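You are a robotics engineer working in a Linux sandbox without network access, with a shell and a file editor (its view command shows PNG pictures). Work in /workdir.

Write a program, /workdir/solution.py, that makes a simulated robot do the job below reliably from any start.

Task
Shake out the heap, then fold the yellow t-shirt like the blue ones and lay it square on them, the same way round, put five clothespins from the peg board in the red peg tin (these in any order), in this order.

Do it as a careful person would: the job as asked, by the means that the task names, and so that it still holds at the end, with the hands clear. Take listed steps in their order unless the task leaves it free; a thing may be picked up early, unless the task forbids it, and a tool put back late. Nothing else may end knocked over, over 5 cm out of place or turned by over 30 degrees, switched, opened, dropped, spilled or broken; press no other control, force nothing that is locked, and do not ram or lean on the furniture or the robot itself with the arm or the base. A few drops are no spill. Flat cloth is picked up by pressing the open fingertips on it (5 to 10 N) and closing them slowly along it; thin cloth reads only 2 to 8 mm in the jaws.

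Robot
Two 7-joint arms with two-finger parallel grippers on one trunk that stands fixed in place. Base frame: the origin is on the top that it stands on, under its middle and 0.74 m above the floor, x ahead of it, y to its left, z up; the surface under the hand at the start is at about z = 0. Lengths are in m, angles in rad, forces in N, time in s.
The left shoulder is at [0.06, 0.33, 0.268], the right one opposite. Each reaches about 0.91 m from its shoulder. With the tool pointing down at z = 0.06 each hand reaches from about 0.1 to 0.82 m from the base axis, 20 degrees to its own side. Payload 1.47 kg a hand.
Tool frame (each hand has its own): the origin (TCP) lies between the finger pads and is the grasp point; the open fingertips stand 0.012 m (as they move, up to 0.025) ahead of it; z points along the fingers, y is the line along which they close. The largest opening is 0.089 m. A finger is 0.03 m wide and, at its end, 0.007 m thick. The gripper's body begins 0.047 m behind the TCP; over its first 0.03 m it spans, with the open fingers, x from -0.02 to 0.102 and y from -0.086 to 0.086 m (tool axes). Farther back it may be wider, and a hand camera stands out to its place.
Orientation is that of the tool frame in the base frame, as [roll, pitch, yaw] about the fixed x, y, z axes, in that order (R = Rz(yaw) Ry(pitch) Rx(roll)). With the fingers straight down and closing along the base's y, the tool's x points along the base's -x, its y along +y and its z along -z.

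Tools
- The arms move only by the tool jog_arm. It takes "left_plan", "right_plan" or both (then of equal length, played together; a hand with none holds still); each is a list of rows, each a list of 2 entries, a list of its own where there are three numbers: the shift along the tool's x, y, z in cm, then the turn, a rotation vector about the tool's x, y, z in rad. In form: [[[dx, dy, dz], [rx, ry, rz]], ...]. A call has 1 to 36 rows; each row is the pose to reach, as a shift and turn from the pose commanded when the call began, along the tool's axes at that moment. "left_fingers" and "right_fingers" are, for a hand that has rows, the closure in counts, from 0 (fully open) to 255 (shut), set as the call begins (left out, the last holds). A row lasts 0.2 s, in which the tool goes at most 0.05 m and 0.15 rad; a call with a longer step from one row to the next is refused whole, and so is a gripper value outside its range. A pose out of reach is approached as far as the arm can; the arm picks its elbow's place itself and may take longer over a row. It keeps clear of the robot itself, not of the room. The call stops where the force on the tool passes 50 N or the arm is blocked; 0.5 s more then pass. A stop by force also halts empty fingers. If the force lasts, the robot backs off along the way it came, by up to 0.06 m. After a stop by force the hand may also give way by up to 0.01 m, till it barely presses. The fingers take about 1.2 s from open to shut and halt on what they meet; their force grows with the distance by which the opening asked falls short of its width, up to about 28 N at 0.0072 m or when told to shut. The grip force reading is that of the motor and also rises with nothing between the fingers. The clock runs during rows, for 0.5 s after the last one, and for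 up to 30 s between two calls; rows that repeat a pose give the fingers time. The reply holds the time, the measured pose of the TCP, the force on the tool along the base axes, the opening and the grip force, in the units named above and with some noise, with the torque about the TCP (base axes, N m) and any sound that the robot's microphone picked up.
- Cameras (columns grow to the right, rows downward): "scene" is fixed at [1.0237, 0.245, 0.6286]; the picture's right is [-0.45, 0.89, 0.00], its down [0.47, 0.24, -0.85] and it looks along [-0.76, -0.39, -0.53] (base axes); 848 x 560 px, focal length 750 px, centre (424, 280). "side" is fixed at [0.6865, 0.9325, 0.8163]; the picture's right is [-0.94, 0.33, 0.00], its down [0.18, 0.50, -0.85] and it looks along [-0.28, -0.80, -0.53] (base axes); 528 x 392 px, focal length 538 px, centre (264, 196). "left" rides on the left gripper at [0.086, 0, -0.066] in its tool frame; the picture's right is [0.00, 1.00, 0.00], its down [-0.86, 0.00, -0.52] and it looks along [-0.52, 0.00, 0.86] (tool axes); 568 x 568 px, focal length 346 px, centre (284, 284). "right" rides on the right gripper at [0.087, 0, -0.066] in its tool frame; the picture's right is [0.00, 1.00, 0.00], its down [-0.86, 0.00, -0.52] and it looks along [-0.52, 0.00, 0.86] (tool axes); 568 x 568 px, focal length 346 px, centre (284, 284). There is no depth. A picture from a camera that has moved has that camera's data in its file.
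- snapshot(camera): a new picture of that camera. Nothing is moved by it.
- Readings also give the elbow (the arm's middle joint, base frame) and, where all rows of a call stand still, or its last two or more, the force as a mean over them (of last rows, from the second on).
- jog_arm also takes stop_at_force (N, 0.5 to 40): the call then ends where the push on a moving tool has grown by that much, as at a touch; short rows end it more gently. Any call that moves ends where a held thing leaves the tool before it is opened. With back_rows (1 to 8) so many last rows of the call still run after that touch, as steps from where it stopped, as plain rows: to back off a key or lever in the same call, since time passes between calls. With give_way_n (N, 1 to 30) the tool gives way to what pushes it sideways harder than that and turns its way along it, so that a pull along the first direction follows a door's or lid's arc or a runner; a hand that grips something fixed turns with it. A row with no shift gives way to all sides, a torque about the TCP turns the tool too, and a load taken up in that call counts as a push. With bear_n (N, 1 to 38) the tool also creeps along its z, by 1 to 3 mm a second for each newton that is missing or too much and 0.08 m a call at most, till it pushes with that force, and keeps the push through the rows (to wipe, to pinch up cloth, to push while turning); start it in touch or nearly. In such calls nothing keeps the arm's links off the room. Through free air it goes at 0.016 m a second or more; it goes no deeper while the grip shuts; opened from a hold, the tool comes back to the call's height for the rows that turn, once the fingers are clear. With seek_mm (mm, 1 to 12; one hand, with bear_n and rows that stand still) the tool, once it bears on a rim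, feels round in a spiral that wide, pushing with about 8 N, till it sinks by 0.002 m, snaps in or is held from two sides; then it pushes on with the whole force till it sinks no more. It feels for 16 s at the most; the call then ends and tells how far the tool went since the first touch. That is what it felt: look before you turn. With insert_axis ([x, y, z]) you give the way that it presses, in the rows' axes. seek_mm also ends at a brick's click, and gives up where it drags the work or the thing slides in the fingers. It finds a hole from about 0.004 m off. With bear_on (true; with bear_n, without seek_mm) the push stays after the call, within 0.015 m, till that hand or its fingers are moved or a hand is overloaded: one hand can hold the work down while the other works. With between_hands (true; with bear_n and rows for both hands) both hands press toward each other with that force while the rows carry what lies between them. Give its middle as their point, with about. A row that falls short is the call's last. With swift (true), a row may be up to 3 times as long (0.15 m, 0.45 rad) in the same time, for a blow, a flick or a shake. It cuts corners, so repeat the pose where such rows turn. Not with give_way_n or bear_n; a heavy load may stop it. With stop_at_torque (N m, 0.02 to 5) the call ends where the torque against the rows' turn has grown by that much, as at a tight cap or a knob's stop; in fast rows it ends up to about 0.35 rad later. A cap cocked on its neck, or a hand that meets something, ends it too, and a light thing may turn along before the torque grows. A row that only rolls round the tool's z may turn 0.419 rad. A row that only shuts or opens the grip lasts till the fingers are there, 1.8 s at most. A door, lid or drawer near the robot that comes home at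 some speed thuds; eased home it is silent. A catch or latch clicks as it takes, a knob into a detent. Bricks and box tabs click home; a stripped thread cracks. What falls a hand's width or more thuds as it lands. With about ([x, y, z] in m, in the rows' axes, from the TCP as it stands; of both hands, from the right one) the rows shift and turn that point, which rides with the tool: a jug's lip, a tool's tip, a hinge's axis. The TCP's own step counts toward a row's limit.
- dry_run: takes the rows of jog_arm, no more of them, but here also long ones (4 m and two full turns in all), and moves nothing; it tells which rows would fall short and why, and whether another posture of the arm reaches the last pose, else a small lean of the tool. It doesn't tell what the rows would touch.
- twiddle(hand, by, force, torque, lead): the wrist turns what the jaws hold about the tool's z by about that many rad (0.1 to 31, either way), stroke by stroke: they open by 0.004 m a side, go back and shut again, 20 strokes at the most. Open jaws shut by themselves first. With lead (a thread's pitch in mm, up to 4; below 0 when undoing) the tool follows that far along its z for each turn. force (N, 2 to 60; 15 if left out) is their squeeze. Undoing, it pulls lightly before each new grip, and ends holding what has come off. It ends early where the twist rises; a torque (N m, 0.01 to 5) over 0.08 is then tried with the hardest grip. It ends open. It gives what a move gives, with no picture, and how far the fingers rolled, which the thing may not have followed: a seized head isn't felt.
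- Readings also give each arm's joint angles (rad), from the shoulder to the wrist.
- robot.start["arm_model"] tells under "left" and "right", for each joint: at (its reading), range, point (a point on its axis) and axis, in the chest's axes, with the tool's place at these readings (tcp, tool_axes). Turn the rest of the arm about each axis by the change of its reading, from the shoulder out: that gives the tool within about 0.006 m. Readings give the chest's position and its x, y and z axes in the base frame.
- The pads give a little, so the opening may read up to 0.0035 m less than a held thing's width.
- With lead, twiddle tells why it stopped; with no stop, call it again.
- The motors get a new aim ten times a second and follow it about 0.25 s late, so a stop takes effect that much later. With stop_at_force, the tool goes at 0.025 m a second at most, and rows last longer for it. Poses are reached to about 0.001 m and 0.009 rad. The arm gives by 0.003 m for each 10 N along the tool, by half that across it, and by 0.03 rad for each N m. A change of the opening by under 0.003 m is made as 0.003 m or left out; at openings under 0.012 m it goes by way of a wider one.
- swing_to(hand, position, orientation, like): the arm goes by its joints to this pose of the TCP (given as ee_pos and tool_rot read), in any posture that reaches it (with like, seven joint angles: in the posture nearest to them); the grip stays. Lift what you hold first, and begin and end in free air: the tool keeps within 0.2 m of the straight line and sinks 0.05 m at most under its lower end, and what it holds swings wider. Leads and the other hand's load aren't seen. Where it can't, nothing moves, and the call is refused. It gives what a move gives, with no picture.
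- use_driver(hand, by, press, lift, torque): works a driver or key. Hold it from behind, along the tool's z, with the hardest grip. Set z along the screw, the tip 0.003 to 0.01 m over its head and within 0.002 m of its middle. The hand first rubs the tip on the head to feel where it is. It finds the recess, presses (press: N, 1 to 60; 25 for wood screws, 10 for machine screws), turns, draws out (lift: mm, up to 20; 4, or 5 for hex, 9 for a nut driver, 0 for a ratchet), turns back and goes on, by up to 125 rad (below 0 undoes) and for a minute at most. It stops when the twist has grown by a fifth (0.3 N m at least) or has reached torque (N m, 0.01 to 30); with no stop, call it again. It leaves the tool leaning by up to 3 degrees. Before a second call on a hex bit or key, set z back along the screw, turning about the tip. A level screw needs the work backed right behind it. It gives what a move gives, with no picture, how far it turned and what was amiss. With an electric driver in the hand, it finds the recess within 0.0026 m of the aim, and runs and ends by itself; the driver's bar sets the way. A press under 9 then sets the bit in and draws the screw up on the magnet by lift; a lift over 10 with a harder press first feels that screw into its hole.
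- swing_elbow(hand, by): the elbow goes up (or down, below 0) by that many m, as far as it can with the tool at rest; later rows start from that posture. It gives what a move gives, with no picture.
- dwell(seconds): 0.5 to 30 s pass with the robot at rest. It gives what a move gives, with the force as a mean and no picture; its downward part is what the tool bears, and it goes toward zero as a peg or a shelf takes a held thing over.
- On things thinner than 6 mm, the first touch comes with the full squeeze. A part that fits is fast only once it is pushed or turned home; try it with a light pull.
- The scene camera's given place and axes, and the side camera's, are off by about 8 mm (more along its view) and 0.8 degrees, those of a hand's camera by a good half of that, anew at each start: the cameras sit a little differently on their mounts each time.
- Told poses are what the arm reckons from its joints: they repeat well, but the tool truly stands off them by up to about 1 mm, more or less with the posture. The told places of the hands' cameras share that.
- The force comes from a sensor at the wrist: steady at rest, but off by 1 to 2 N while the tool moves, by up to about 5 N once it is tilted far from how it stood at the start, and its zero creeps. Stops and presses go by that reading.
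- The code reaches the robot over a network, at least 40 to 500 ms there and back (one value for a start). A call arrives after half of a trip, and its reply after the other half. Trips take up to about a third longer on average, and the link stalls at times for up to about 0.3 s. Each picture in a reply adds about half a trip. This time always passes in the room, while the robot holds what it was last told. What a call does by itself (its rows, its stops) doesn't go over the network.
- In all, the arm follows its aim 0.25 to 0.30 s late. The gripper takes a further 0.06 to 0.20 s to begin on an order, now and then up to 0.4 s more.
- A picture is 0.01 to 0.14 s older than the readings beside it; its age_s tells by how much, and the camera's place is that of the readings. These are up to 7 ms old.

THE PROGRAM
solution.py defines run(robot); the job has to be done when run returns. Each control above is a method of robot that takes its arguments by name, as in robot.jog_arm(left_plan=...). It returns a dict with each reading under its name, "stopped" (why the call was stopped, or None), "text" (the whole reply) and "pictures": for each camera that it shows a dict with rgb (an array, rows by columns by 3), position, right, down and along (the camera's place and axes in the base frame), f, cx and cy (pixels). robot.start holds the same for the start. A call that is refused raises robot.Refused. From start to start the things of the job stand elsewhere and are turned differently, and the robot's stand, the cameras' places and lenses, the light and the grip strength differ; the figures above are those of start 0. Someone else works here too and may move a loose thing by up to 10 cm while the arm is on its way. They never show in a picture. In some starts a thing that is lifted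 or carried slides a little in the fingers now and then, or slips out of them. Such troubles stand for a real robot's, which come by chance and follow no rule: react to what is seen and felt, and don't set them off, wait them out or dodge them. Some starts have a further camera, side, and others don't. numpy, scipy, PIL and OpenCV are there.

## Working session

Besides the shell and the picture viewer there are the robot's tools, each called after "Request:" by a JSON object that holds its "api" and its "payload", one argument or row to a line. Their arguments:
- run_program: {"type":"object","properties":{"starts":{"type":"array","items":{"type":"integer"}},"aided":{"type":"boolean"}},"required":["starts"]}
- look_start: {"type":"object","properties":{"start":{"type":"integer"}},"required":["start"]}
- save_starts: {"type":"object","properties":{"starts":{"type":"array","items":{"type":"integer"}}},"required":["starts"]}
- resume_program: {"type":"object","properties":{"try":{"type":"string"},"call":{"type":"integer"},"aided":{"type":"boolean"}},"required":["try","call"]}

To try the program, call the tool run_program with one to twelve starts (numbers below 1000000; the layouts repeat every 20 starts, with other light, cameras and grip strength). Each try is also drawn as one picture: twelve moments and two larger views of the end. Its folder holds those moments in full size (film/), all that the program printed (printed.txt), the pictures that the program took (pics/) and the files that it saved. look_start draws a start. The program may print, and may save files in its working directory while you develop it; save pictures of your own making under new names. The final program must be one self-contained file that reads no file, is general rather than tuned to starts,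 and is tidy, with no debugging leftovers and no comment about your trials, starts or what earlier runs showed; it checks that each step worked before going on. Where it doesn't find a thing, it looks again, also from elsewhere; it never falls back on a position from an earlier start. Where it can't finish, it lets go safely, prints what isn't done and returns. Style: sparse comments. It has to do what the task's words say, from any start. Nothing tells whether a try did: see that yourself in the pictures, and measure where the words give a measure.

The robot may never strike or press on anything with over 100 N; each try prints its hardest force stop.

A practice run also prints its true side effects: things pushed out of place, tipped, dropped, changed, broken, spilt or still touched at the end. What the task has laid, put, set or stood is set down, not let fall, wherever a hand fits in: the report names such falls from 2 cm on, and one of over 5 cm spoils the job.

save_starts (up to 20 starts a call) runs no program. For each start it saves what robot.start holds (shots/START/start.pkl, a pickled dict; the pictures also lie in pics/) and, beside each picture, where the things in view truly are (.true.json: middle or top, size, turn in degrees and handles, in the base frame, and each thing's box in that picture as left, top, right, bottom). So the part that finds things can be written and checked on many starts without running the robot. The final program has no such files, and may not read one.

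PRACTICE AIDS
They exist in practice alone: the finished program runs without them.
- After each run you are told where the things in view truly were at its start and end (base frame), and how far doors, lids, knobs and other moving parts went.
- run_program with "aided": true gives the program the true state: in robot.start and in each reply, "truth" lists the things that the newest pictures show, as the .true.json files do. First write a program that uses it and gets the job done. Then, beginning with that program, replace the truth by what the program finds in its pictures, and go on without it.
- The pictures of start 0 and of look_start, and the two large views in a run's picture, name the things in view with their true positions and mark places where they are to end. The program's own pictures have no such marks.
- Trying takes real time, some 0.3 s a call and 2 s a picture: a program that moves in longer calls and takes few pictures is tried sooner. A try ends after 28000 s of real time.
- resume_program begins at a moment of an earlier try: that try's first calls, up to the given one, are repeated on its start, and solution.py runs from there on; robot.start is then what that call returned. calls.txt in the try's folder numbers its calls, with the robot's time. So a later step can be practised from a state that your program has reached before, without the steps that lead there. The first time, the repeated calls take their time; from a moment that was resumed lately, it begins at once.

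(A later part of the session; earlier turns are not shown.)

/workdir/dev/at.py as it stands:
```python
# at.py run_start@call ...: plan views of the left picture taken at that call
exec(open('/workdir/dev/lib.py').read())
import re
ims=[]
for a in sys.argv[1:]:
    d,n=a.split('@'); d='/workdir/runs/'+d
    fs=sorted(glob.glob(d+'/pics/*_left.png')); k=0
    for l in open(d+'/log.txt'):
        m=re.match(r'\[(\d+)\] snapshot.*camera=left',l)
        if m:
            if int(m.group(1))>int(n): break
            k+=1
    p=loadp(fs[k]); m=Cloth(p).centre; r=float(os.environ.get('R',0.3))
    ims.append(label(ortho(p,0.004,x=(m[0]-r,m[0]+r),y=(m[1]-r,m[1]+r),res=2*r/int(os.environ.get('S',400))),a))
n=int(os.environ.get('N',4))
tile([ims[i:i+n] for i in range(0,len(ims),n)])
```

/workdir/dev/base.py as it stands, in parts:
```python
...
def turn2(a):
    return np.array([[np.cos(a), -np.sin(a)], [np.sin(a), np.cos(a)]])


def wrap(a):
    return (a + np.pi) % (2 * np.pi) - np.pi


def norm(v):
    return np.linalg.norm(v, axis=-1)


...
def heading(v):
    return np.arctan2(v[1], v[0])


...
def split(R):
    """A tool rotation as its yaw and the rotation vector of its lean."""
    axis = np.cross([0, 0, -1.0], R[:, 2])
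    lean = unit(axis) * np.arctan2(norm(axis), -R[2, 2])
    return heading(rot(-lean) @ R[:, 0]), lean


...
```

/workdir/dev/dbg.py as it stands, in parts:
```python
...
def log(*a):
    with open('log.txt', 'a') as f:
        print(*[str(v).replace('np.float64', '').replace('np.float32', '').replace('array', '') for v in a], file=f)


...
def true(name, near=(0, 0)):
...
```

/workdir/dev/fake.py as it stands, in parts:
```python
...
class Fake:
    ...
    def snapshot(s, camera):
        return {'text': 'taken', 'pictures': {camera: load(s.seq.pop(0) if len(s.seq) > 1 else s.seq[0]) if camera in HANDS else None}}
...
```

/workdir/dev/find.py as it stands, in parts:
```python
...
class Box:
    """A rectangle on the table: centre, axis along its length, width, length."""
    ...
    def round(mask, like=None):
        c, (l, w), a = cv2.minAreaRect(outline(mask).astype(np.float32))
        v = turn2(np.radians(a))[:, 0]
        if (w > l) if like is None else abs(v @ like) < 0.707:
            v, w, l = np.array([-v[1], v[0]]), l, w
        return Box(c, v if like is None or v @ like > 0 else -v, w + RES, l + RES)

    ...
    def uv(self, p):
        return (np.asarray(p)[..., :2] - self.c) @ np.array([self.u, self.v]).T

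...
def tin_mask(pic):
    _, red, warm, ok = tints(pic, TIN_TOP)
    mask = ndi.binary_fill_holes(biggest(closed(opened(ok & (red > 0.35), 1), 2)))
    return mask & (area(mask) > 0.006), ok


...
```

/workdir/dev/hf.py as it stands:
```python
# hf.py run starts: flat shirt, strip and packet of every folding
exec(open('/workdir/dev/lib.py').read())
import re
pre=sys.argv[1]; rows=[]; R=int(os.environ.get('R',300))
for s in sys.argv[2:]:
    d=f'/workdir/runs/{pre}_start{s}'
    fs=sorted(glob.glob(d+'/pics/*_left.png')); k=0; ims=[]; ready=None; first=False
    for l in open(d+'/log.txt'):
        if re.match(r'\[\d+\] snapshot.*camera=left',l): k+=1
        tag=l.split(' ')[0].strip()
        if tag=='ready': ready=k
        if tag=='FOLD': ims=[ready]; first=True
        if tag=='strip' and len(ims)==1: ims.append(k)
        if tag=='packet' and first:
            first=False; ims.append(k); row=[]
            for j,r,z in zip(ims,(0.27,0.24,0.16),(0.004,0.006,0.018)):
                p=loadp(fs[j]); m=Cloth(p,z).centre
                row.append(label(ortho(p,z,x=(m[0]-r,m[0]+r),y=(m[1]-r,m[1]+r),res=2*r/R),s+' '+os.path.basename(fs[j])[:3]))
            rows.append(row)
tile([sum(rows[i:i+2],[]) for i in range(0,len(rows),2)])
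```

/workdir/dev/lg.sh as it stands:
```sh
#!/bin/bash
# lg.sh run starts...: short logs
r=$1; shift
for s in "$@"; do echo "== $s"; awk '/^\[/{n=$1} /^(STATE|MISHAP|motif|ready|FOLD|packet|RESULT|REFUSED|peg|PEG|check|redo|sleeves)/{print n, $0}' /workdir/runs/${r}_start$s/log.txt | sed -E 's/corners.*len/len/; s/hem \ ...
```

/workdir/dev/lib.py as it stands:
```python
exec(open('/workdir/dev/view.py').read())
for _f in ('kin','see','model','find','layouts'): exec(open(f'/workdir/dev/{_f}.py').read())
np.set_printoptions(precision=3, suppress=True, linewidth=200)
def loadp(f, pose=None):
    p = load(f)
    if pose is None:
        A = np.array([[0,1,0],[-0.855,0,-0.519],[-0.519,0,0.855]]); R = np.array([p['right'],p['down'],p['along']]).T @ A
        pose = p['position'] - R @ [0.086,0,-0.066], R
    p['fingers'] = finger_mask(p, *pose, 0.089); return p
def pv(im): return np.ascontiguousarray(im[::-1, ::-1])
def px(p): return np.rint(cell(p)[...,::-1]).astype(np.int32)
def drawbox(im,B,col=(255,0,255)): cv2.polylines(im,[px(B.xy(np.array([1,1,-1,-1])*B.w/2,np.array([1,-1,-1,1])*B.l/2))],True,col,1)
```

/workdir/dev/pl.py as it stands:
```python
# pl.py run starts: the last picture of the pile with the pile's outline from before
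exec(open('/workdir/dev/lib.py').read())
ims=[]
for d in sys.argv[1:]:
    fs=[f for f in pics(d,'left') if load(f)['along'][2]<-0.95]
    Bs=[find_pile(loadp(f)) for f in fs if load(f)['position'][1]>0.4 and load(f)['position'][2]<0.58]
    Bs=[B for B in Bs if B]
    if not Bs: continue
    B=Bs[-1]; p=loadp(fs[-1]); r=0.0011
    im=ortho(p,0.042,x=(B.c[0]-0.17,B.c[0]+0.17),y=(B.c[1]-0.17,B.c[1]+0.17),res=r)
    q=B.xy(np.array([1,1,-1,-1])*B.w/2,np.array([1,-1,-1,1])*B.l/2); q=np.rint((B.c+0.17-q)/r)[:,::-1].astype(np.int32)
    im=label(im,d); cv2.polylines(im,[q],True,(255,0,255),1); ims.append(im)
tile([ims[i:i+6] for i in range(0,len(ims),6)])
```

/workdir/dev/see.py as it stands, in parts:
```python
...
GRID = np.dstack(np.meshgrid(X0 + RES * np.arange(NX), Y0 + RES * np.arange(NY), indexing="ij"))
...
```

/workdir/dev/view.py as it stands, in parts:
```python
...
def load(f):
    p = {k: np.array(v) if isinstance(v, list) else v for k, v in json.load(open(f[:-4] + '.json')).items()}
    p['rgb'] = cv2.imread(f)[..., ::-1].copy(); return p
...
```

```bash
cd /workdir/dev; W=200 ./lg.sh 027 0 2 3 4 7 8 | grep -v motif.*yellow | sed -E 's/[()]//g; s/0\./\./g'; python3 hf.py 027 0 2 3 4 7 8
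```

```text
== 0
[13] None score .37 area .026 hem False len .219 up False 
[24] tip score .53 area .039 hem False len .265 up False 
[35] tip score .79 area .064 hem False len .439 up False 
[54] ends score .95 area .115 hem None len .523 up True 
[70] sleeves score .95 area .107 hem YES len .514 up False 
[86] None score .77 area .064 hem YES len .387 up False 
[102] None flat True score .93 area .147 hem YES len .526 up False 
[102] ready hem .315 length .438 width .322 reach .658
[102] sleeves [[-.195,  .36 ], [.247, .327]]
[109] check stretch [.067 .015] [.1  .08] [[-.227,  .378], [.239, .34 ]] [[-.4, -2.4,  .3], [ 1. ,  2.4, -.3]] [.0019, .0025]
[114] stretch flat True score .93 area .138 hem YES len .518 up False 
[114] ready hem .315 length .411 width .321 reach .701
[114] FOLD
[163] packet [.315 .238] -6.6 size .196 .205 outer .201 .215 fill .951 out .006 motif .0032 [-.001  .045] 
[163] redo the folded shirt does not show its chest smoothly
== 2
[13] None score .37 area .026 hem False len .24 up False 
[24] tip score .7 area .053 hem False len .466 up True 
[40] ends score .95 area .097 hem YES len .48 up False 
[58] None flat True score .9 area .129 hem YES len .491 up True 
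[73] None score .66 area .047 hem False len .416 up False 
[84] tip score .66 area .051 hem False len .469 up False 
[99] ends score .87 area .08 hem YES len .486 up False 
[119] None score .78 area .061 hem YES len .406 up False 
[134] None score .9 area .114 hem YES len .483 up False 
[151] None flat True score .91 area .131 hem YES len .475 up False 
[151] ready hem .275 length .419 width .31 reach .675
[166] None flat True score .91 area .132 hem YES len .489 up False 
[166] ready hem .3 length .417 width .312 reach .675
[166] sleeves [[-.197,  .286], [.199, .344]]
[173] check stretch [.065 .063] [.065 .1  ] [[-.204,  .311], [.207, .357]] [[-.3, -1.9, -.3], [ .4,  2.1, -.2]] [.0051, .0032]
[178] stretch flat True score .88 area .128 hem YES len .489 up False 
[178] ready hem .294 length .4 width .311 reach .677
[178] FOLD
[227] packet [.323 .26 ] -15.7 size .175 .206 outer .195 .212 fill .943 out .012 motif .0039 [-.004  .043] 
[240] packet [.398 .214] 22.1 size .177 .207 outer .19 .219 fill .946 out .012 motif .0039 [-.004  .044] 
[252] packet [.543 .504] 28.6 size .19 .206 outer .205 .213 fill .926 out .011 motif .0039 [-.012  .048] 
[252] RESULT off [.    .007] turn 4.0 edges [ .01   .015 -.006  .002] the folded shirt is not square []
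== 3
[13] None score .36 area .025 hem False len .21 up False 
[24] tip score .45 area .032 hem False len .257 up False 
[35] tip score .77 area .061 hem False len .39 up False 
[46] tip score .75 area .064 hem False len .466 up False 
[63] ends score .9 area .088 hem YES len .493 up False 
[79] None score .88 area .101 hem YES len .474 up True 
[93] MISHAP picture a move fell short
[97] None score .56 area .042 hem False len .316 up False 
[108] tip score .68 area .05 hem False len .369 up False 
[119] tip score .77 area .063 hem False len .456 up False 
[136] ends score .94 area .086 hem None len .502 up False 
[152] sleeves score .96 area .101 hem YES len .5 up False 
[170] None score .76 area .066 hem YES len .383 up False 
[186] None flat True score .95 area .14 hem YES len .518 up False 
[186] ready hem .317 length .421 width .318 reach .662
[186] sleeves [[-.246,  .316], [.192, .316]]
[192] check stretch [.016 .07 ] [.065 .1  ] [[-.236,  .33 ], [.225, .333]] [[-.7, -2.6, -.1], [ .9,  2.1, -.1]] [.0027, .0024]
[197] stretch flat True score .95 area .139 hem YES len .514 up False 
[197] ready hem .314 length .41 width .317 reach .653
[197] FOLD
[246] packet [.312 .196] -1.7 size .181 .216 outer .187 .226 fill .947 out .01 motif .0039 [-.006  .046] 
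[257] packet [.27  .391] -13.6 size .182 .216 outer .188 .224 fill .948 out .009 motif .0039 [-.004  .045] 
[270] packet [.535 .55 ] -22.4 size .185 .202 outer .189 .212 fill .946 out .008 motif .0036 [-.019  .055] 
[270] RESULT off [-.007  .003] turn -7.5 edges [.015 .001 .004 .003] None []
== 4
[11] None score .42 area .029 hem False len .251 up False 
[22] tip score .78 area .061 hem False len .414 up False 
[33] tip score .82 area .075 hem False len .488 up False 
[51] ends score .92 area .088 hem None len .518 up True 
[67] sleeves score .95 area .102 hem YES len .491 up False 
[82] None score .81 area .068 hem YES len .397 up False 
[97] None flat True score .94 area .147 hem YES len .527 up False 
[97] ready hem .317 length .438 width .323 reach .627
[97] sleeves [[-.248,  .329], [.198, .337]]
[104] check stretch [.014 .064] [.1 .1] [[-.236,  .35 ], [.229, .356]] [[-1.4, -2.6,  .3], [ .6,  2.7, -.1]] [.0035, .0023]
[109] stretch flat True score .91 area .133 hem YES len .522 up False 
[109] ready hem .317 length .397 width .319 reach .635
[109] FOLD
[158] packet [.321 .167] -14.0 size .218 .215 outer .232 .223 fill .929 out .01 motif .0042 [.008 .045] 
[158] redo the folded shirt has not the size of the blue ones
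== 7
[13] None score .35 area .024 hem False len .228 up False 
[24] tip score .54 area .039 hem False len .307 up False 
[35] tip score .78 area .061 hem False len .425 up False 
[53] ends score .94 area .1 hem None len .468 up True 
[64] tip score .8 area .065 hem False len .45 up False 
[79] ends score .89 area .078 hem YES len .471 up False 
[83] MISHAP stopped in row 4 right hand: the arm was blocked forearm on the robot's body; the commanded pose is now the measured one
[89] None score .87 area .077 hem YES len .464 up False 
[104] None score .76 area .065 hem YES len .376 up False 
[120] None flat True score .92 area .135 hem YES len .497 up False 
[120] ready hem .318 length .421 width .318 reach .659
[120] sleeves [[-.188,  .341], [.202, .274]]
[126] check stretch [.074 .06 ] [.1 .1] [[-.201,  .356], [.205, .281]] [[-1. , -2.5, -.2], [1.3, 1.9, .1]] [.0027, .0033]
[131] stretch flat True score .91 area .133 hem YES len .492 up False 
[131] ready hem .31 length .405 width .321 reach .675
[131] FOLD
[180] packet [.376 .171] -16.6 size .182 .208 outer .186 .214 fill .949 out .004 motif .0038 [.005 .044] 
[192] packet [.341 .24 ] .0 size .183 .206 outer .188 .215 fill .954 out .006 motif .0038 [.008 .044] 
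[206] packet [.593 .452] -7.0 size .198 .212 outer .207 .22 fill .948 out .006 motif .0043 [-.003  .053] 
[206] RESULT off [-.007 -.002] turn -4.5 edges [ .021 -.001  .007 -.001] None []
== 8
[13] None score .37 area .026 hem False len .212 up False 
[24] tip score .54 area .04 hem False len .261 up False 
[35] tip score .68 area .054 hem False len .485 up False 
[51] ends score .97 area .111 hem YES len .503 up False 
[66] None score .79 area .068 hem YES len .397 up False 
[81] None flat True score .95 area .142 hem YES len .521 up False 
[81] ready hem .316 length .426 width .318 reach .664
[81] sleeves [[-.247,  .321], [.194, .278]]
[87] check stretch [.015 .068] [.07 .1 ] [[-.238,  .334], [.227, .296]] [[-.3, -2.4,  .2], [.3, 2.4, .2]] [.0023, .003]
[92] stretch flat True score .88 area .129 hem YES len .513 up False 
[92] ready hem .315 length .393 width .316 reach .679
[108] None flat True score .97 area .145 hem YES len .522 up False 
[108] ready hem .312 length .428 width .318 reach .669
[108] FOLD
[156] packet [.313 .178] -3.9 size .171 .201 outer .175 .208 fill .958 out .006 motif .0042 [.    .053] 
[168] packet [.426 .226] 26.6 size .172 .202 outer .176 .209 fill .96 out .007 motif .0042 [-.     .054] 
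[180] packet [.551 .531] 18.6 size .174 .203 outer .183 .21 fill .96 out .007 motif .0042 [-.013  .062] 
[180] RESULT off [-.007 -.   ] turn -8.0 edges [ .012 -.006  .002 -.002] None []
```

View /workdir/tmp/a.png

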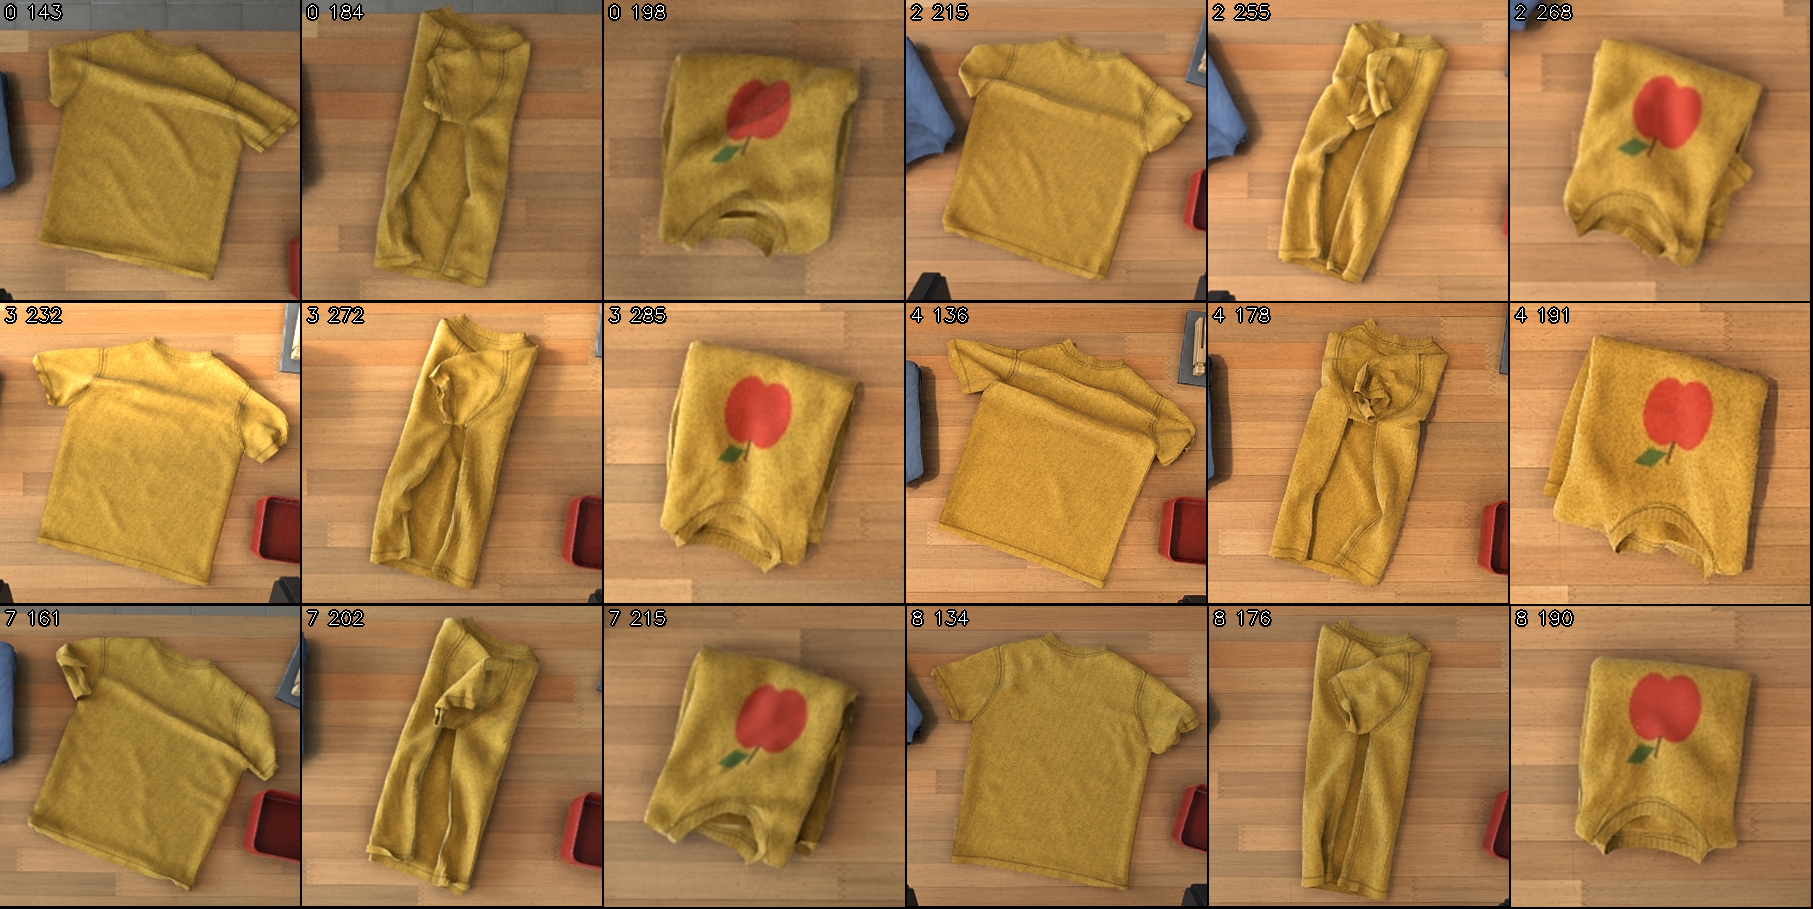

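```bash
cd /workdir/dev; cat > tw.py <<'EOF'
exec(open('/workdir/dev/lib.py').read())
import re
num=lambda s:np.array([float(x) for x in re.findall(r'-?\d+\.?\d*',s)])
for f in sorted(sum([glob.glob(f'/workdir/runs/{r}_start*/log.txt') for r in sys.argv[1:]],[])):
    pk=tc=pile=None
    for l in open(f):
        if l.startswith('pile'): pile=num(l)
        if l.startswith('packet'): pk=num(l)
        if 'TRUE c=' in l: tc=num(l.split('own')[0]); own=num(l.split('own=')[1].split('neck')[0]).reshape(4,3); cs=num(l.split('corners=')[1]).reshape(-1,3)
        if l.startswith('tow'):
            t=num(l); g=t[:2]; B=Box(pk[:2],turn2(np.radians(pk[2]))[:,0],pk[3],pk[4])
            d=np.degrees(wrap(heading(g-tc[:2])-heading(g-B.c))) if tc is not None else 0
            bias=np.degrees(t[6])-(pile[2]-pk[2])
            info=f"{f[14:26]} w {B.w} l {B.l} com {B.uv(tc) if tc is not None else ''} dcom {d:5.1f} need {pile[2]-pk[2]:5.1f} bias {bias:5.1f} len {norm(t[4:6]-g):.3f} berth {Box(pile[:2],turn2(np.radians(pile[2]))[:,0],0,0).uv(B.c)} grip {B.uv(g)}"
        if l.startswith('RESULT'):
            r=num(l); print(info,'-> turn-bias',round(r[2]-bias,1),'off',r[:2])
EOF
python3 tw.py 017 023 027; grep -h "^strip" ../runs/027_start*/log.txt | sed -E 's/[()]//g; s/0\./\./g'; grep -h "^pile" ../runs/027_start*/log.txt | tr '\n' ' '; python3 pl.py 027_start{2,3,7,8}
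```

```text
017_start0/l w 0.203 l 0.211 com [-0.001  0.01 ] dcom   4.7 need   2.0 bias   0.0 len 0.326 berth [ 0.226 -0.235] grip [-0.061  0.058] -> turn-bias 5.5 off [ 0.013 -0.005]
017_start11/ w 0.168 l 0.191 com [-0.    -0.004] dcom  -1.9 need   1.0 bias  -0.0 len 0.311 berth [ 0.207 -0.231] grip [-0.051  0.058] -> turn-bias 3.5 off [ 0.005 -0.007]
017_start12/ w 0.197 l 0.218 com [0.002 0.01 ] dcom   5.2 need   1.0 bias  -0.0 len 0.330 berth [ 0.222 -0.242] grip [-0.061  0.071] -> turn-bias 2.0 off [ 0.009 -0.   ]
017_start3/l w 0.198 l 0.187 com [-0.006 -0.007] dcom  -5.9 need  -2.5 bias  -0.0 len 0.304 berth [ 0.226 -0.204] grip [-0.06   0.063] -> turn-bias 2.5 off [ 0.009 -0.008]
017_start5/l w 0.191 l 0.211 com [-0.     0.007] dcom   3.3 need   0.0 bias   0.0 len 0.326 berth [ 0.213 -0.245] grip [-0.061  0.065] -> turn-bias 5.0 off [ 0.009 -0.004]
017_start6/l w 0.184 l 0.213 com [-0.002  0.008] dcom   2.8 need   0.5 bias   0.0 len 0.331 berth [ 0.214 -0.253] grip [-0.06   0.061] -> turn-bias 3.0 off [0.011 0.   ]
017_start9/l w 0.194 l 0.209 com [0.004 0.007] dcom   5.8 need   4.0 bias   0.0 len 0.322 berth [ 0.217 -0.238] grip [-0.06   0.055] -> turn-bias 4.0 off [ 0.019 -0.006]
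023_start1/l w 0.202 l 0.213 com [0.003 0.008] dcom   5.2 need   1.0 bias  -3.8 len 0.344 berth [ 0.23  -0.241] grip [-0.069  0.065] -> turn-bias 1.8 off [0.007 0.006]
023_start5/l w 0.2 l 0.212 com [-0.002  0.008] dcom   2.9 need   0.1 bias  -3.7 len 0.335 berth [ 0.221 -0.236] grip [-0.065  0.065] -> turn-bias -6.8 off [-0.013 -0.004]
023_start6/l w 0.196 l 0.21 com [0.001 0.005] dcom   2.8 need  -0.5 bias  -3.7 len 0.336 berth [ 0.221 -0.237] grip [-0.054  0.068] -> turn-bias -3.8 off [-0.007  0.003]
023_start8/l w 0.201 l 0.205 com [-0.002  0.008] dcom   2.7 need   1.5 bias  -3.7 len 0.330 berth [ 0.224 -0.226] grip [-0.061  0.064] -> turn-bias -2.3 off [-0.012  0.001]
027_start2/l w 0.177 l 0.207 com [0.    0.006] dcom   3.1 need   2.5 bias  -2.0 len 0.328 berth [ 0.204 -0.245] grip [-0.058  0.065] -> turn-bias 6.0 off [0.    0.007]
027_start3/l w 0.182 l 0.216 com [0.001 0.006] dcom   4.0 need  -1.3 bias  -2.0 len 0.311 berth [ 0.215 -0.212] grip [-0.04   0.052] -> turn-bias -5.5 off [-0.007  0.003]
027_start7/l w 0.183 l 0.206 com [0.    0.007] dcom   3.4 need  -2.5 bias  -2.0 len 0.336 berth [ 0.216 -0.244] grip [-0.051  0.062] -> turn-bias -2.5 off [-0.007 -0.002]
027_start8/l w 0.172 l 0.202 com [0.    0.001] dcom   0.7 need   0.0 bias  -2.0 len 0.335 berth [ 0.209 -0.248] grip [-0.047  0.062] -> turn-bias -6.0 off [-0.007 -0.   ]
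strip [-.09, .093, -.091, .095, -.086, .096, -.094, .096, -.092, .094, -.089, .091, -.089, .089, -.087, .094, -.085, .097] 
strip [-.073, .07, -.082, .074, -.089, .077, -.091, .077, -.092, .077, -.093, .077, -.083, .075, -.078, .077, -.077, .079] 
strip [-.078, .093, -.083, .09, -.086, .09, -.086, .089, -.082, .086, -.078, .084, -.078, .084, -.076, .087, -.07, .088] 
strip [-.091, .094, -.095, .093, -.098, .091, -.101, .09, -.102, .088, -.104, .08, -.101, .068, -.108, .074, -.115, .073] 
strip [-.084, .087, -.089, .082, -.09, .08, -.092, .08, -.09, .079, -.087, .079, -.085, .079, -.083, .081, -.083, .082] 
strip [-.052, .084, -.059, .084, -.066, .085, -.072, .088, -.076, .088, -.079, .088, -.078, .085, -.083, .087, -.085, .089] 
pile [0.476 0.534] 5.2 0.188 0.223 pile [0.538 0.501] 25.5 0.182 0.213 pile [0.536 0.501] 24.6 0.178 0.216 pile [0.536 0.501] 24.6 0.178 0.216 pile [0.53  0.544] -14.6 0.184 0.215 pile [0.53  0.545] -14.6 0.184 0.215 pile [0.53  0.544] -14.9 0.183 0.215 pile [0.511 0.45 ] -0.0 0.186 0.22 pile [0.594 0.445] -3.0 0.185 0.219 pile [0.594 0.445] -2.5 0.186 0.219 pile [0.594 0.445] -2.5 0.187 0.219 pile [0.554 0.524] 26.6 0.184 0.217 pile [0.554 0.524] 26.6 0.184 0.218 pile [0.554 0.524] 26.6 0.184 0.217 
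```

View /workdir/tmp/a.png

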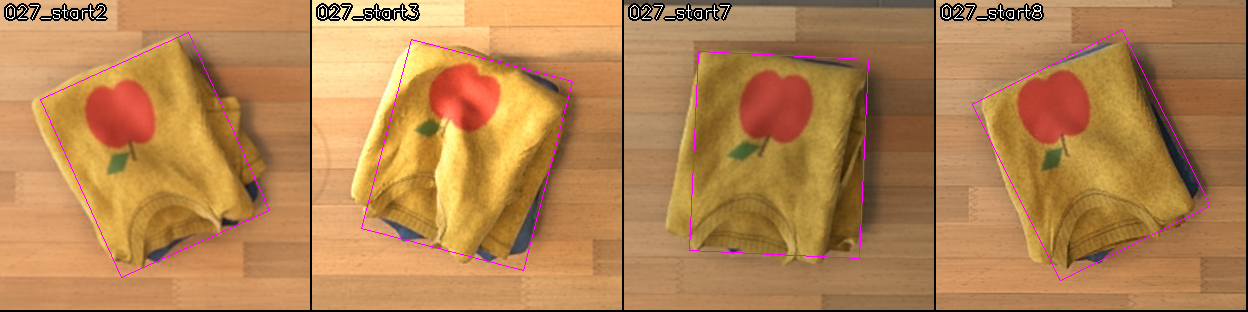

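```bash
cd /workdir/dev; for s in 8 2 7; do awk '/^\[/{n=$1} /^(side|pinch|half)/{if(f)print n,$0} /^FOLD/{f=1} /^packet/{f=0}' ../runs/027_start$s/log.txt | sed -E 's/[()]//g; s/0\./\./g' | cut -c1-110; done; S=370 N=5 R=0.26 python3 at.py 027_start8@{108,117,126,135,144} 027_start2@{178,187,197,206,215} 027_start7@{131,140,150,159,168}
```

```text
[108] side -1 False -.159 .04
[108] pinch ['left', [.307, .349], -.16, 0, .08]
[117] side -1 False -.082 .042
[117] side -1 True -.234 .287
[117] pinch ['left', [.563, .381], -.66, -.5, .16]
[126] side -1 True -.087 .4
[126] side 1 False .16 .038
[126] pinch ['left', [.255, .049], -.16, 0, .04]
[135] side 1 False .09 .042
[135] side 1 True .229 .278
[135] pinch ['left', [ .481, -.059], -.16, 0, .03]
[144] side 1 True .092 .399
[144] half .074 collar .345 hem -.088 shoulders [.34, .329]
[145] pinch ['left', [.661, .212], 1.6, 0, .23, 'right', [.632, .068], -1.85, 0, .26]
[178] side -1 False -.152 .041
[178] pinch ['left', [.36 , .397], -.33, 0, .03]
[188] side -1 False -.075 .043
[188] side -1 True -.201 .291
[188] pinch ['left', [.612, .361], -.33, 0, .02]
[197] side -1 True -.09 .232
[197] side 1 False .163 .041
[197] pinch ['left', [.26 , .113], -.33, 0, .02]
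[206] side 1 False .092 .037
[206] side 1 True .208 .302
[206] pinch ['left', [ .492, -.015], -.33, 0, .02]
[215] side 1 True .08 .389
[215] half .074 collar .329 hem -.087 shoulders [.311, .322]
[216] pinch ['left', [.662, .215], 1.37, 0, .22, 'right', [.622, .073], -2.07, 0, .87]
[131] side -1 False -.169 .036
[131] pinch ['left', [.406, .327], -.32, 0, .02]
[140] side -1 False -.086 .04
[140] side -1 True -.201 .301
[140] pinch ['left', [.668, .275], -.32, 0, .01]
[149] side -1 True -.083 .378
[149] side 1 False .154 .041
[149] pinch ['left', [.314, .033], -.32, 0, .03]
[158] side 1 False .097 .039
[158] side 1 True .211 .232
[158] pinch ['left', [ .479, -.08 ], .18, .5, .17]
[168] side 1 True .082 .381
[168] half .074 collar .333 hem -.091 shoulders [.324, .313]
[169] pinch ['left', [.699, .135], 1.39, 0, .6, 'right', [ .666, -.004], -2.05, 0, .86]
```

View /workdir/tmp/a.png

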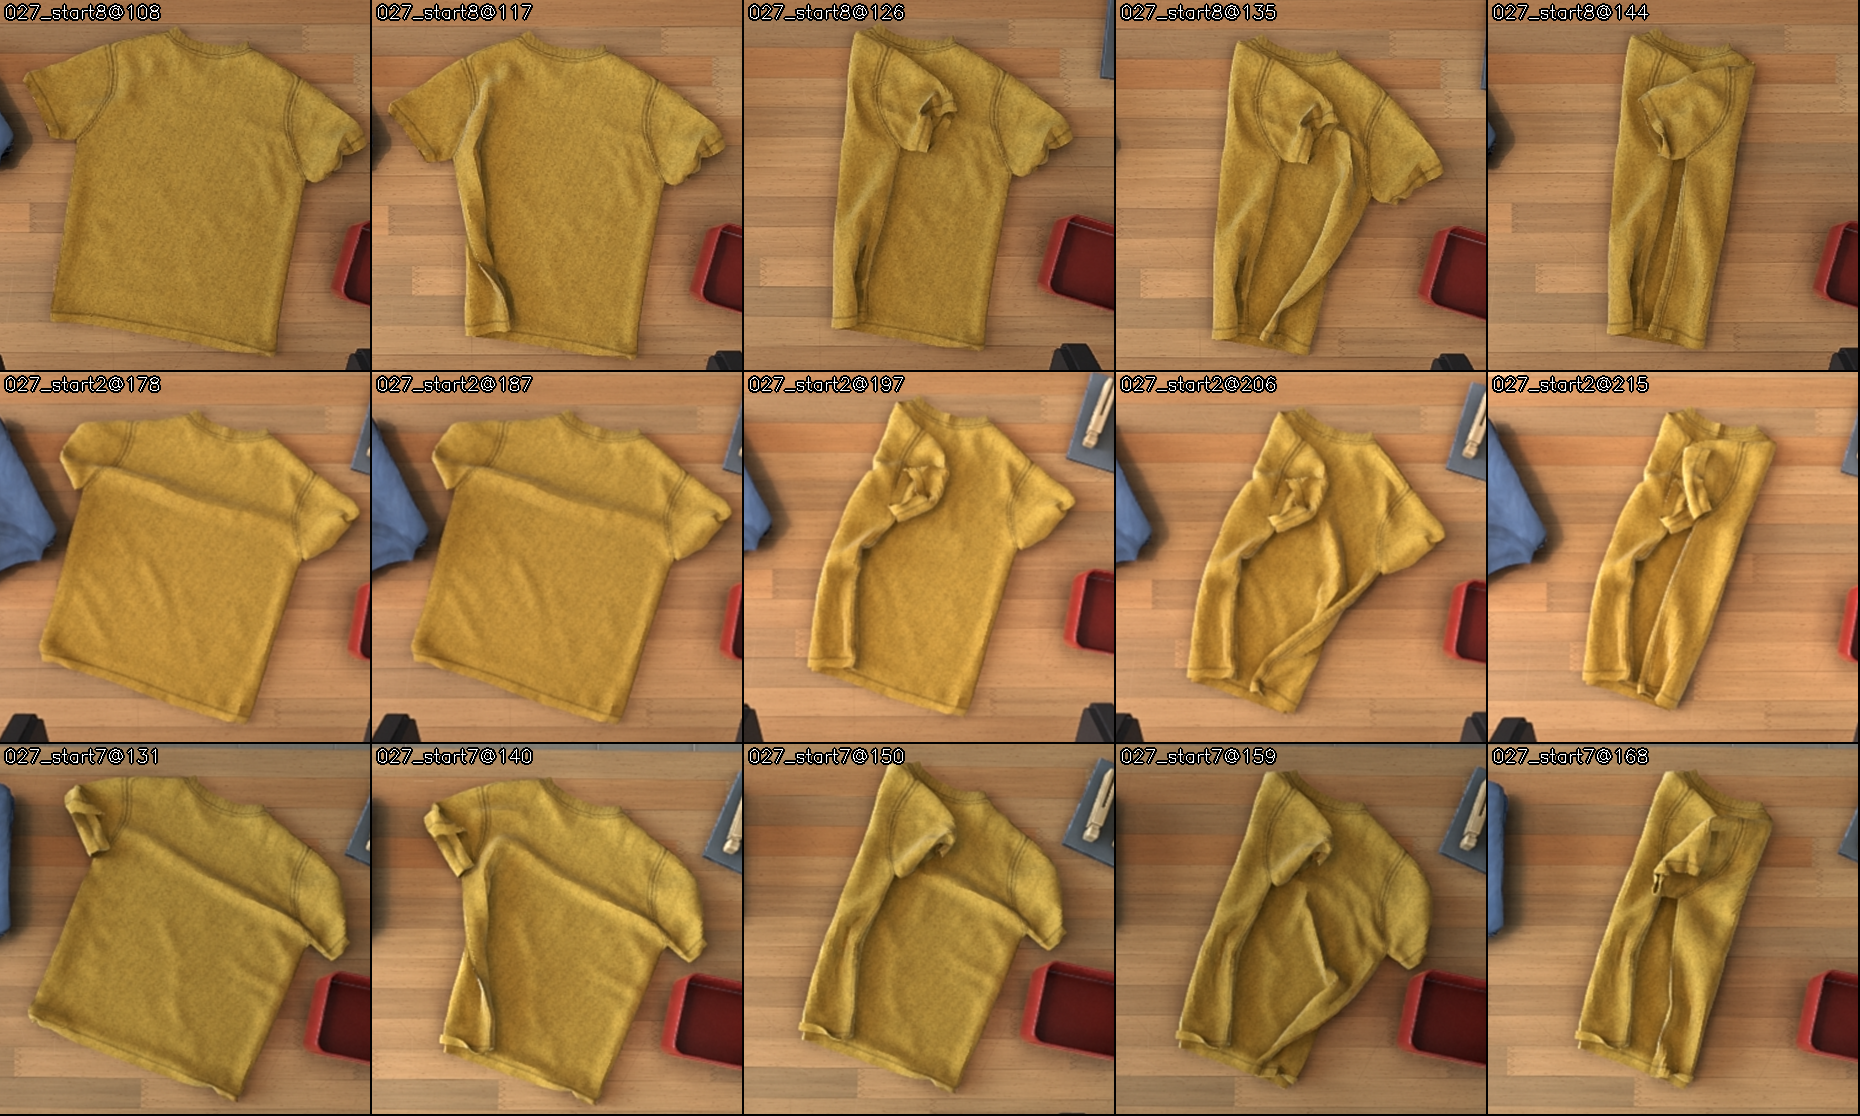

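```bash
cd /workdir/runs; for d in 027_start*; do echo -n "$d "; grep -h -A1 "^packet" $d/log.txt | grep -o "top=[0-9.]*" | tr '\n' ' '; echo; done; python3 - <<'EOF'
import pickle
s=pickle.load(open('/workdir/shots/12/start.pkl','rb'))
print(s.keys())
import json,glob
for t in json.load(open(glob.glob('/workdir/shots/12/**/*side*.true.json',recursive=True)[0] if glob.glob('/workdir/shots/12/**/*side*.true.json',recursive=True) else glob.glob('/workdir/shots/12/**/*.true.json',recursive=True)[0])):
    if 'shirt' in str(t): print(t)
EOF
awk '/^\[79\]/{p=1} /^\[86\]/{p=0} p' 027_start7/log.txt | cut -c1-220 | grep -v "TRUE\|STATE"; awk '/^\[9[0-5]\]/{p=1} /^\[96\]/{p=0} p' 027_start3/log.txt | cut -c1-220 | grep -v "TRUE\|STATE"; grep "^site\|^pinch" 027_start0/log.txt | cut -c1-150
```

```text
027_start0 top=0.049 
027_start2 top=0.04 top=0.038 top=0.076 
027_start3 top=0.037 top=0.035 top=0.082 
027_start4 top=0.041 
027_start7 top=0.042 top=0.039 top=0.077 
027_start8 top=0.04 top=0.038 top=0.079 
dict_keys(['stopped', 'text', 'time_s', 'left_ee_pos', 'left_tool_rot', 'left_wrist_force', 'left_moment', 'left_opening', 'left_grasp_force', 'left_joint angles', 'left_elbow', 'right_ee_pos', 'right_tool_rot', 'right_wrist_force', 'right_moment', 'right_opening', 'right_grasp_force', 'right_joint angles', 'right_elbow', 'chest position', 'chest axes', 'pictures', 'arm_model'])
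[79] snapshot real=828 t=None camera=left
flatfit 0.542
pinch [('left', ([0.445, 0.06 ]), (-2.86), 0, (0.01)), ('right', ([ 0.228, -0.004]), (0.29), 0, (-0.06))]
[80] jog_arm real=833 t=153.7 swift=True left_plan=12 left_fingers=125 right_plan=12 right_fingers=125
      l p=[0.447, 0.0633, 0.0801] o=0.0453 F=[0.6, -0.7, 0.7] q=[1.391, 0.321, -0.801, 2.217, 0.346, 0.728, -2.498] ez=0.534
      r p=[0.2266, -0.0043, 0.0826] o=0.0447 F=[0.3, -0.1, 0.2] q=[-0.44, -1.187, 1.449, 2.491, 1.237, 1.34, -0.058] ez=0.384
[81] jog_arm real=838 t=155.3 left_plan=2 right_plan=2
      l p=[0.4447, 0.0603, 0.0318] o=0.0453 F=[0.4, -0.3, -0.3] q=[1.306, 0.438, -0.684, 2.224, 0.473, 0.625, -2.58] ez=0.516
      r p=[0.2273, -0.0041, 0.0324] o=0.0447 F=[0.1, 0.0, 0.5] q=[-0.51, -0.908, 1.674, 2.519, 1.213, 0.993, -0.026] ez=0.444
[82] jog_arm real=846 t=156.6 bear_n=7.450670213737309 left_plan=3 right_plan=3
      l p=[0.4453, 0.0595, 0.0248] o=0.0456 F=[-0.4, 0.2, 5.8] q=[1.288, 0.457, -0.665, 2.218, 0.487, 0.614, -2.592] ez=0.5131
      r p=[0.2272, -0.0035, 0.0268] o=0.0453 F=[0.2, 0.2, 5.8] q=[-0.52, -0.908, 1.696, 2.52, 1.236, 0.977, -0.038] ez=0.4429
[83] jog_arm real=853 t=157.9 bear_n=7.450670213737309 left_plan=4 left_fingers=255 right_plan=4 right_fingers=255 STOP:stopped in row 4 (right hand): the arm was blocked (forearm on the robot's body); the commanded pose
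      l p=[0.4424, 0.0745, 0.027] o=0.0027 F=[0.2, -1.1, 1.8] q=[1.283, 0.422, -0.675, 2.26, 0.463, 0.599, -2.595] ez=0.5182
      r p=[0.2235, 0.0103, 0.029] o=0.0063 F=[0.0, 1.3, 5.0] q=[-0.532, -0.909, 1.709, 2.482, 1.222, 0.991, -0.003] ez=0.4421
      the right forearm leant on something, up to 45 N | hardest press of base, trunk or arm so far: 42 N | stops so far: 1 | stopped in row 4 (right hand): the arm was blocked (forearm on the robot's body); the commande
MISHAP stopped in row 4 (right hand): the arm was blocked (forearm on the robot's body); the commanded pose is now the measured one
[84] jog_arm real=868 t=160.3 left_plan=1 left_fingers=168 right_plan=1 right_fingers=168
      l p=[0.4422, 0.0744, 0.0271] o=0.0303 F=[0.3, -0.9, 0.7] q=[1.285, 0.421, -0.675, 2.262, 0.461, 0.599, -2.595] ez=0.519
      r p=[0.2239, 0.0104, 0.0301] o=0.03 F=[-0.3, -0.2, 0.4] q=[-0.531, -0.908, 1.703, 2.482, 1.218, 0.993, 0.0] ez=0.443
      hardest press of base, trunk or arm so far: 42 N | stops so far: 1
[85] jog_arm real=874 t=161.6 left_plan=3 right_plan=3
      l p=[0.4424, 0.0743, 0.1595] o=0.0309 F=[0.3, -0.2, 0.3] q=[1.435, 0.077, -0.855, 2.189, 0.068, 0.906, -2.318] ez=0.5581
      r p=[0.2231, 0.009, 0.1576] o=0.03 F=[0.0, 0.0, 0.1] q=[-0.318, -0.906, 1.26, 2.41, 0.904, 1.271, 0.131] ez=0.4621
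      hardest press of base, trunk or arm so far: 42 N | stops so far: 1
[90] jog_arm real=1027 t=195.1 swift=True left_plan=23 right_plan=23
      l p=[0.2845, 0.2503, 0.0504] o=0.0032 F=[31.8, 2.2, -2.0] q=[1.107, -0.433, -0.878, 2.899, -0.508, 0.759, -2.534] ez=0.5481
      r p=[0.4705, 0.2336, 0.0371] o=0.0065 F=[-31.8, -2.9, 2.5] q=[1.049, 1.042, -0.222, 1.023, 0.264, 1.086, 3.039] ez=0.372
[91] jog_arm real=1040 t=196.5 left_plan=1 left_fingers=180 right_plan=1 right_fingers=180
      l p=[0.266, 0.2537, 0.0445] o=0.0265 F=[0.1, -0.3, 0.2] q=[1.114, -0.438, -0.885, 2.922, -0.49, 0.787, -2.553] ez=0.5481
      r p=[0.4953, 0.2255, 0.0416] o=0.0265 F=[0.3, -0.3, -0.3] q=[1.042, 1.047, -0.253, 1.012, 0.248, 1.061, 3.061] ez=0.37
[92] jog_arm real=1051 t=198.2 left_plan=4 right_plan=4
      l p=[0.2712, 0.2897, 0.0824] o=0.0265 F=[0.2, -0.3, 0.0] q=[0.955, -0.66, -0.836, 2.896, -0.571, 1.033, -2.601] ez=0.5212
      r p=[0.5, 0.2608, 0.0797] o=0.0265 F=[0.1, -0.3, -0.1] q=[1.1, 0.997, -0.298, 1.052, 0.298, 0.93, 3.061] ez=0.3851
[93] jog_arm real=1063 t=200.0 swift=True left_plan=13 left_fingers=0 right_plan=13 right_fingers=0
      l p=[0.2777, 0.2687, 0.1965] o=0.0888 F=[-0.1, 0.0, -0.2] q=[0.806, -0.899, -0.422, 2.766, -0.36, 1.326, -2.021] ez=0.4879
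      r p=[0.4706, 0.1873, 0.1528] o=0.0888 F=[0.2, -0.1, -0.1] q=[1.71, 1.419, -1.712, 1.401, 1.543, 1.59, 3.063] ez=0.3201
      right hand out of reach, approached as far as the arm can: row 3 (row 3: joint 7 at its end (1 is at the shoulder); short by 0.031 m and 0.192 rad)
MISHAP picture a move fell short
[94] swing_to real=1070 t=204.4 hand=right
      r p=[0.2799, -0.3002, 0.2995] o=0.0888 F=[0.3, -0.1, -0.3] q=[0.134, -0.918, 0.0, 2.545, 0.0, 1.513, -0.063] ez=0.4881
[95] swing_to real=1075 t=208.5 hand=left
      l p=[0.3108, 0.1806, 0.4994] o=0.0888 F=[-0.5, 1.1, 0.3] q=[0.717, -0.834, 0.065, 2.098, -0.325, 1.475, 0.737] ez=0.504
pinch [('left', ([0.351, 0.142]), (-1.45), 0, (0.04))]
site [0.17 0.15] 0.4 clear 0.052 score 0.044
pinch [('left', ([0.358, 0.261]), (-1.07), 0, (0.04))]
site [0.17 0.15] 0.4 clear 0.052 score 0.044
pinch [('left', ([0.527, 0.308]), (-1.44), 0, (0.07)), ('right', ([0.154, 0.142]), (2.08), 0, (0.04))]
site [0.26 0.27] -0.08 clear 0.031 score 0.028
pinch [('left', ([0.268, 0.513]), (0.24), 0, (0.02)), ('right', ([0.53 , 0.128]), (0.84), 0, (0.0))]
site [0.25 0.26] -0.08 clear 0.033 score 0.03
pinch [('left', ([0.537, 0.354]), (-1.64), 0, (-0.02)), ('right', ([0.518, 0.088]), (1.5), 0, (-0.06))]
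site [0.37 0.2 ] 1.45 clear 0.048 score 0.031
pinch [('left', ([0.509, 0.203]), (-0.12), 0, (0.11)), ('right', ([0.237, 0.236]), (-0.12), 0, (-0.03))]
site [0.25 0.24] -0.25 clear 0.054 score 0.046
pinch [('left', ([0.62 , 0.354]), (0.02), 0, (0.0)), ('right', ([ 0.488, -0.07 ]), (-0.47), 0, (0.05))]
pinch [('left', ([0.323, 0.397]), (-0.18), 0, (0.02))]
pinch [('left', ([0.621, 0.385]), (-0.18), 0, (0.01))]
pinch [('left', ([0.261, 0.089]), (-0.18), 0, (0.03))]
pinch [('left', ([ 0.481, -0.037]), (-0.18), 0, (0.03))]
pinch [('left', ([0.642, 0.248]), (1.54), 0, (0.6)), ('right', ([0.632, 0.105]), (-1.9), 0, (0.27))]
```

```bash
cd /workdir/dev; cat > tn.py <<'EOF'
exec(open('/workdir/dev/lib.py').read())
import re
for d in sys.argv[1:]:
    d='/workdir/runs/'+d; fs=sorted(glob.glob(d+'/pics/*_left.png'))[1:]
    ns=[int(m.group(1)) for m in map(re.compile(r'\[(\d+)\] snapshot.*camera=left').match,open(d+'/log.txt')) if m]
    for f,n in zip(fs,ns):
        m,ok=tin_mask(loadp(f))
        if m.any(): print(n, GRID[m][:,1].max().round(3), end=' | ')
EOF
python3 tn.py 027_start0; S=370 N=5 R=0.4 python3 at.py 027_start0@{13,24,35,54,70,86,102,114,150,163}
```

```text
5 -0.012 | 13 -0.01 | 35 -0.01 | 53 -0.016 | 70 -0.02 | 123 -0.02 | 132 -0.02 | 141 -0.02 | 151 -0.02 | 
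```

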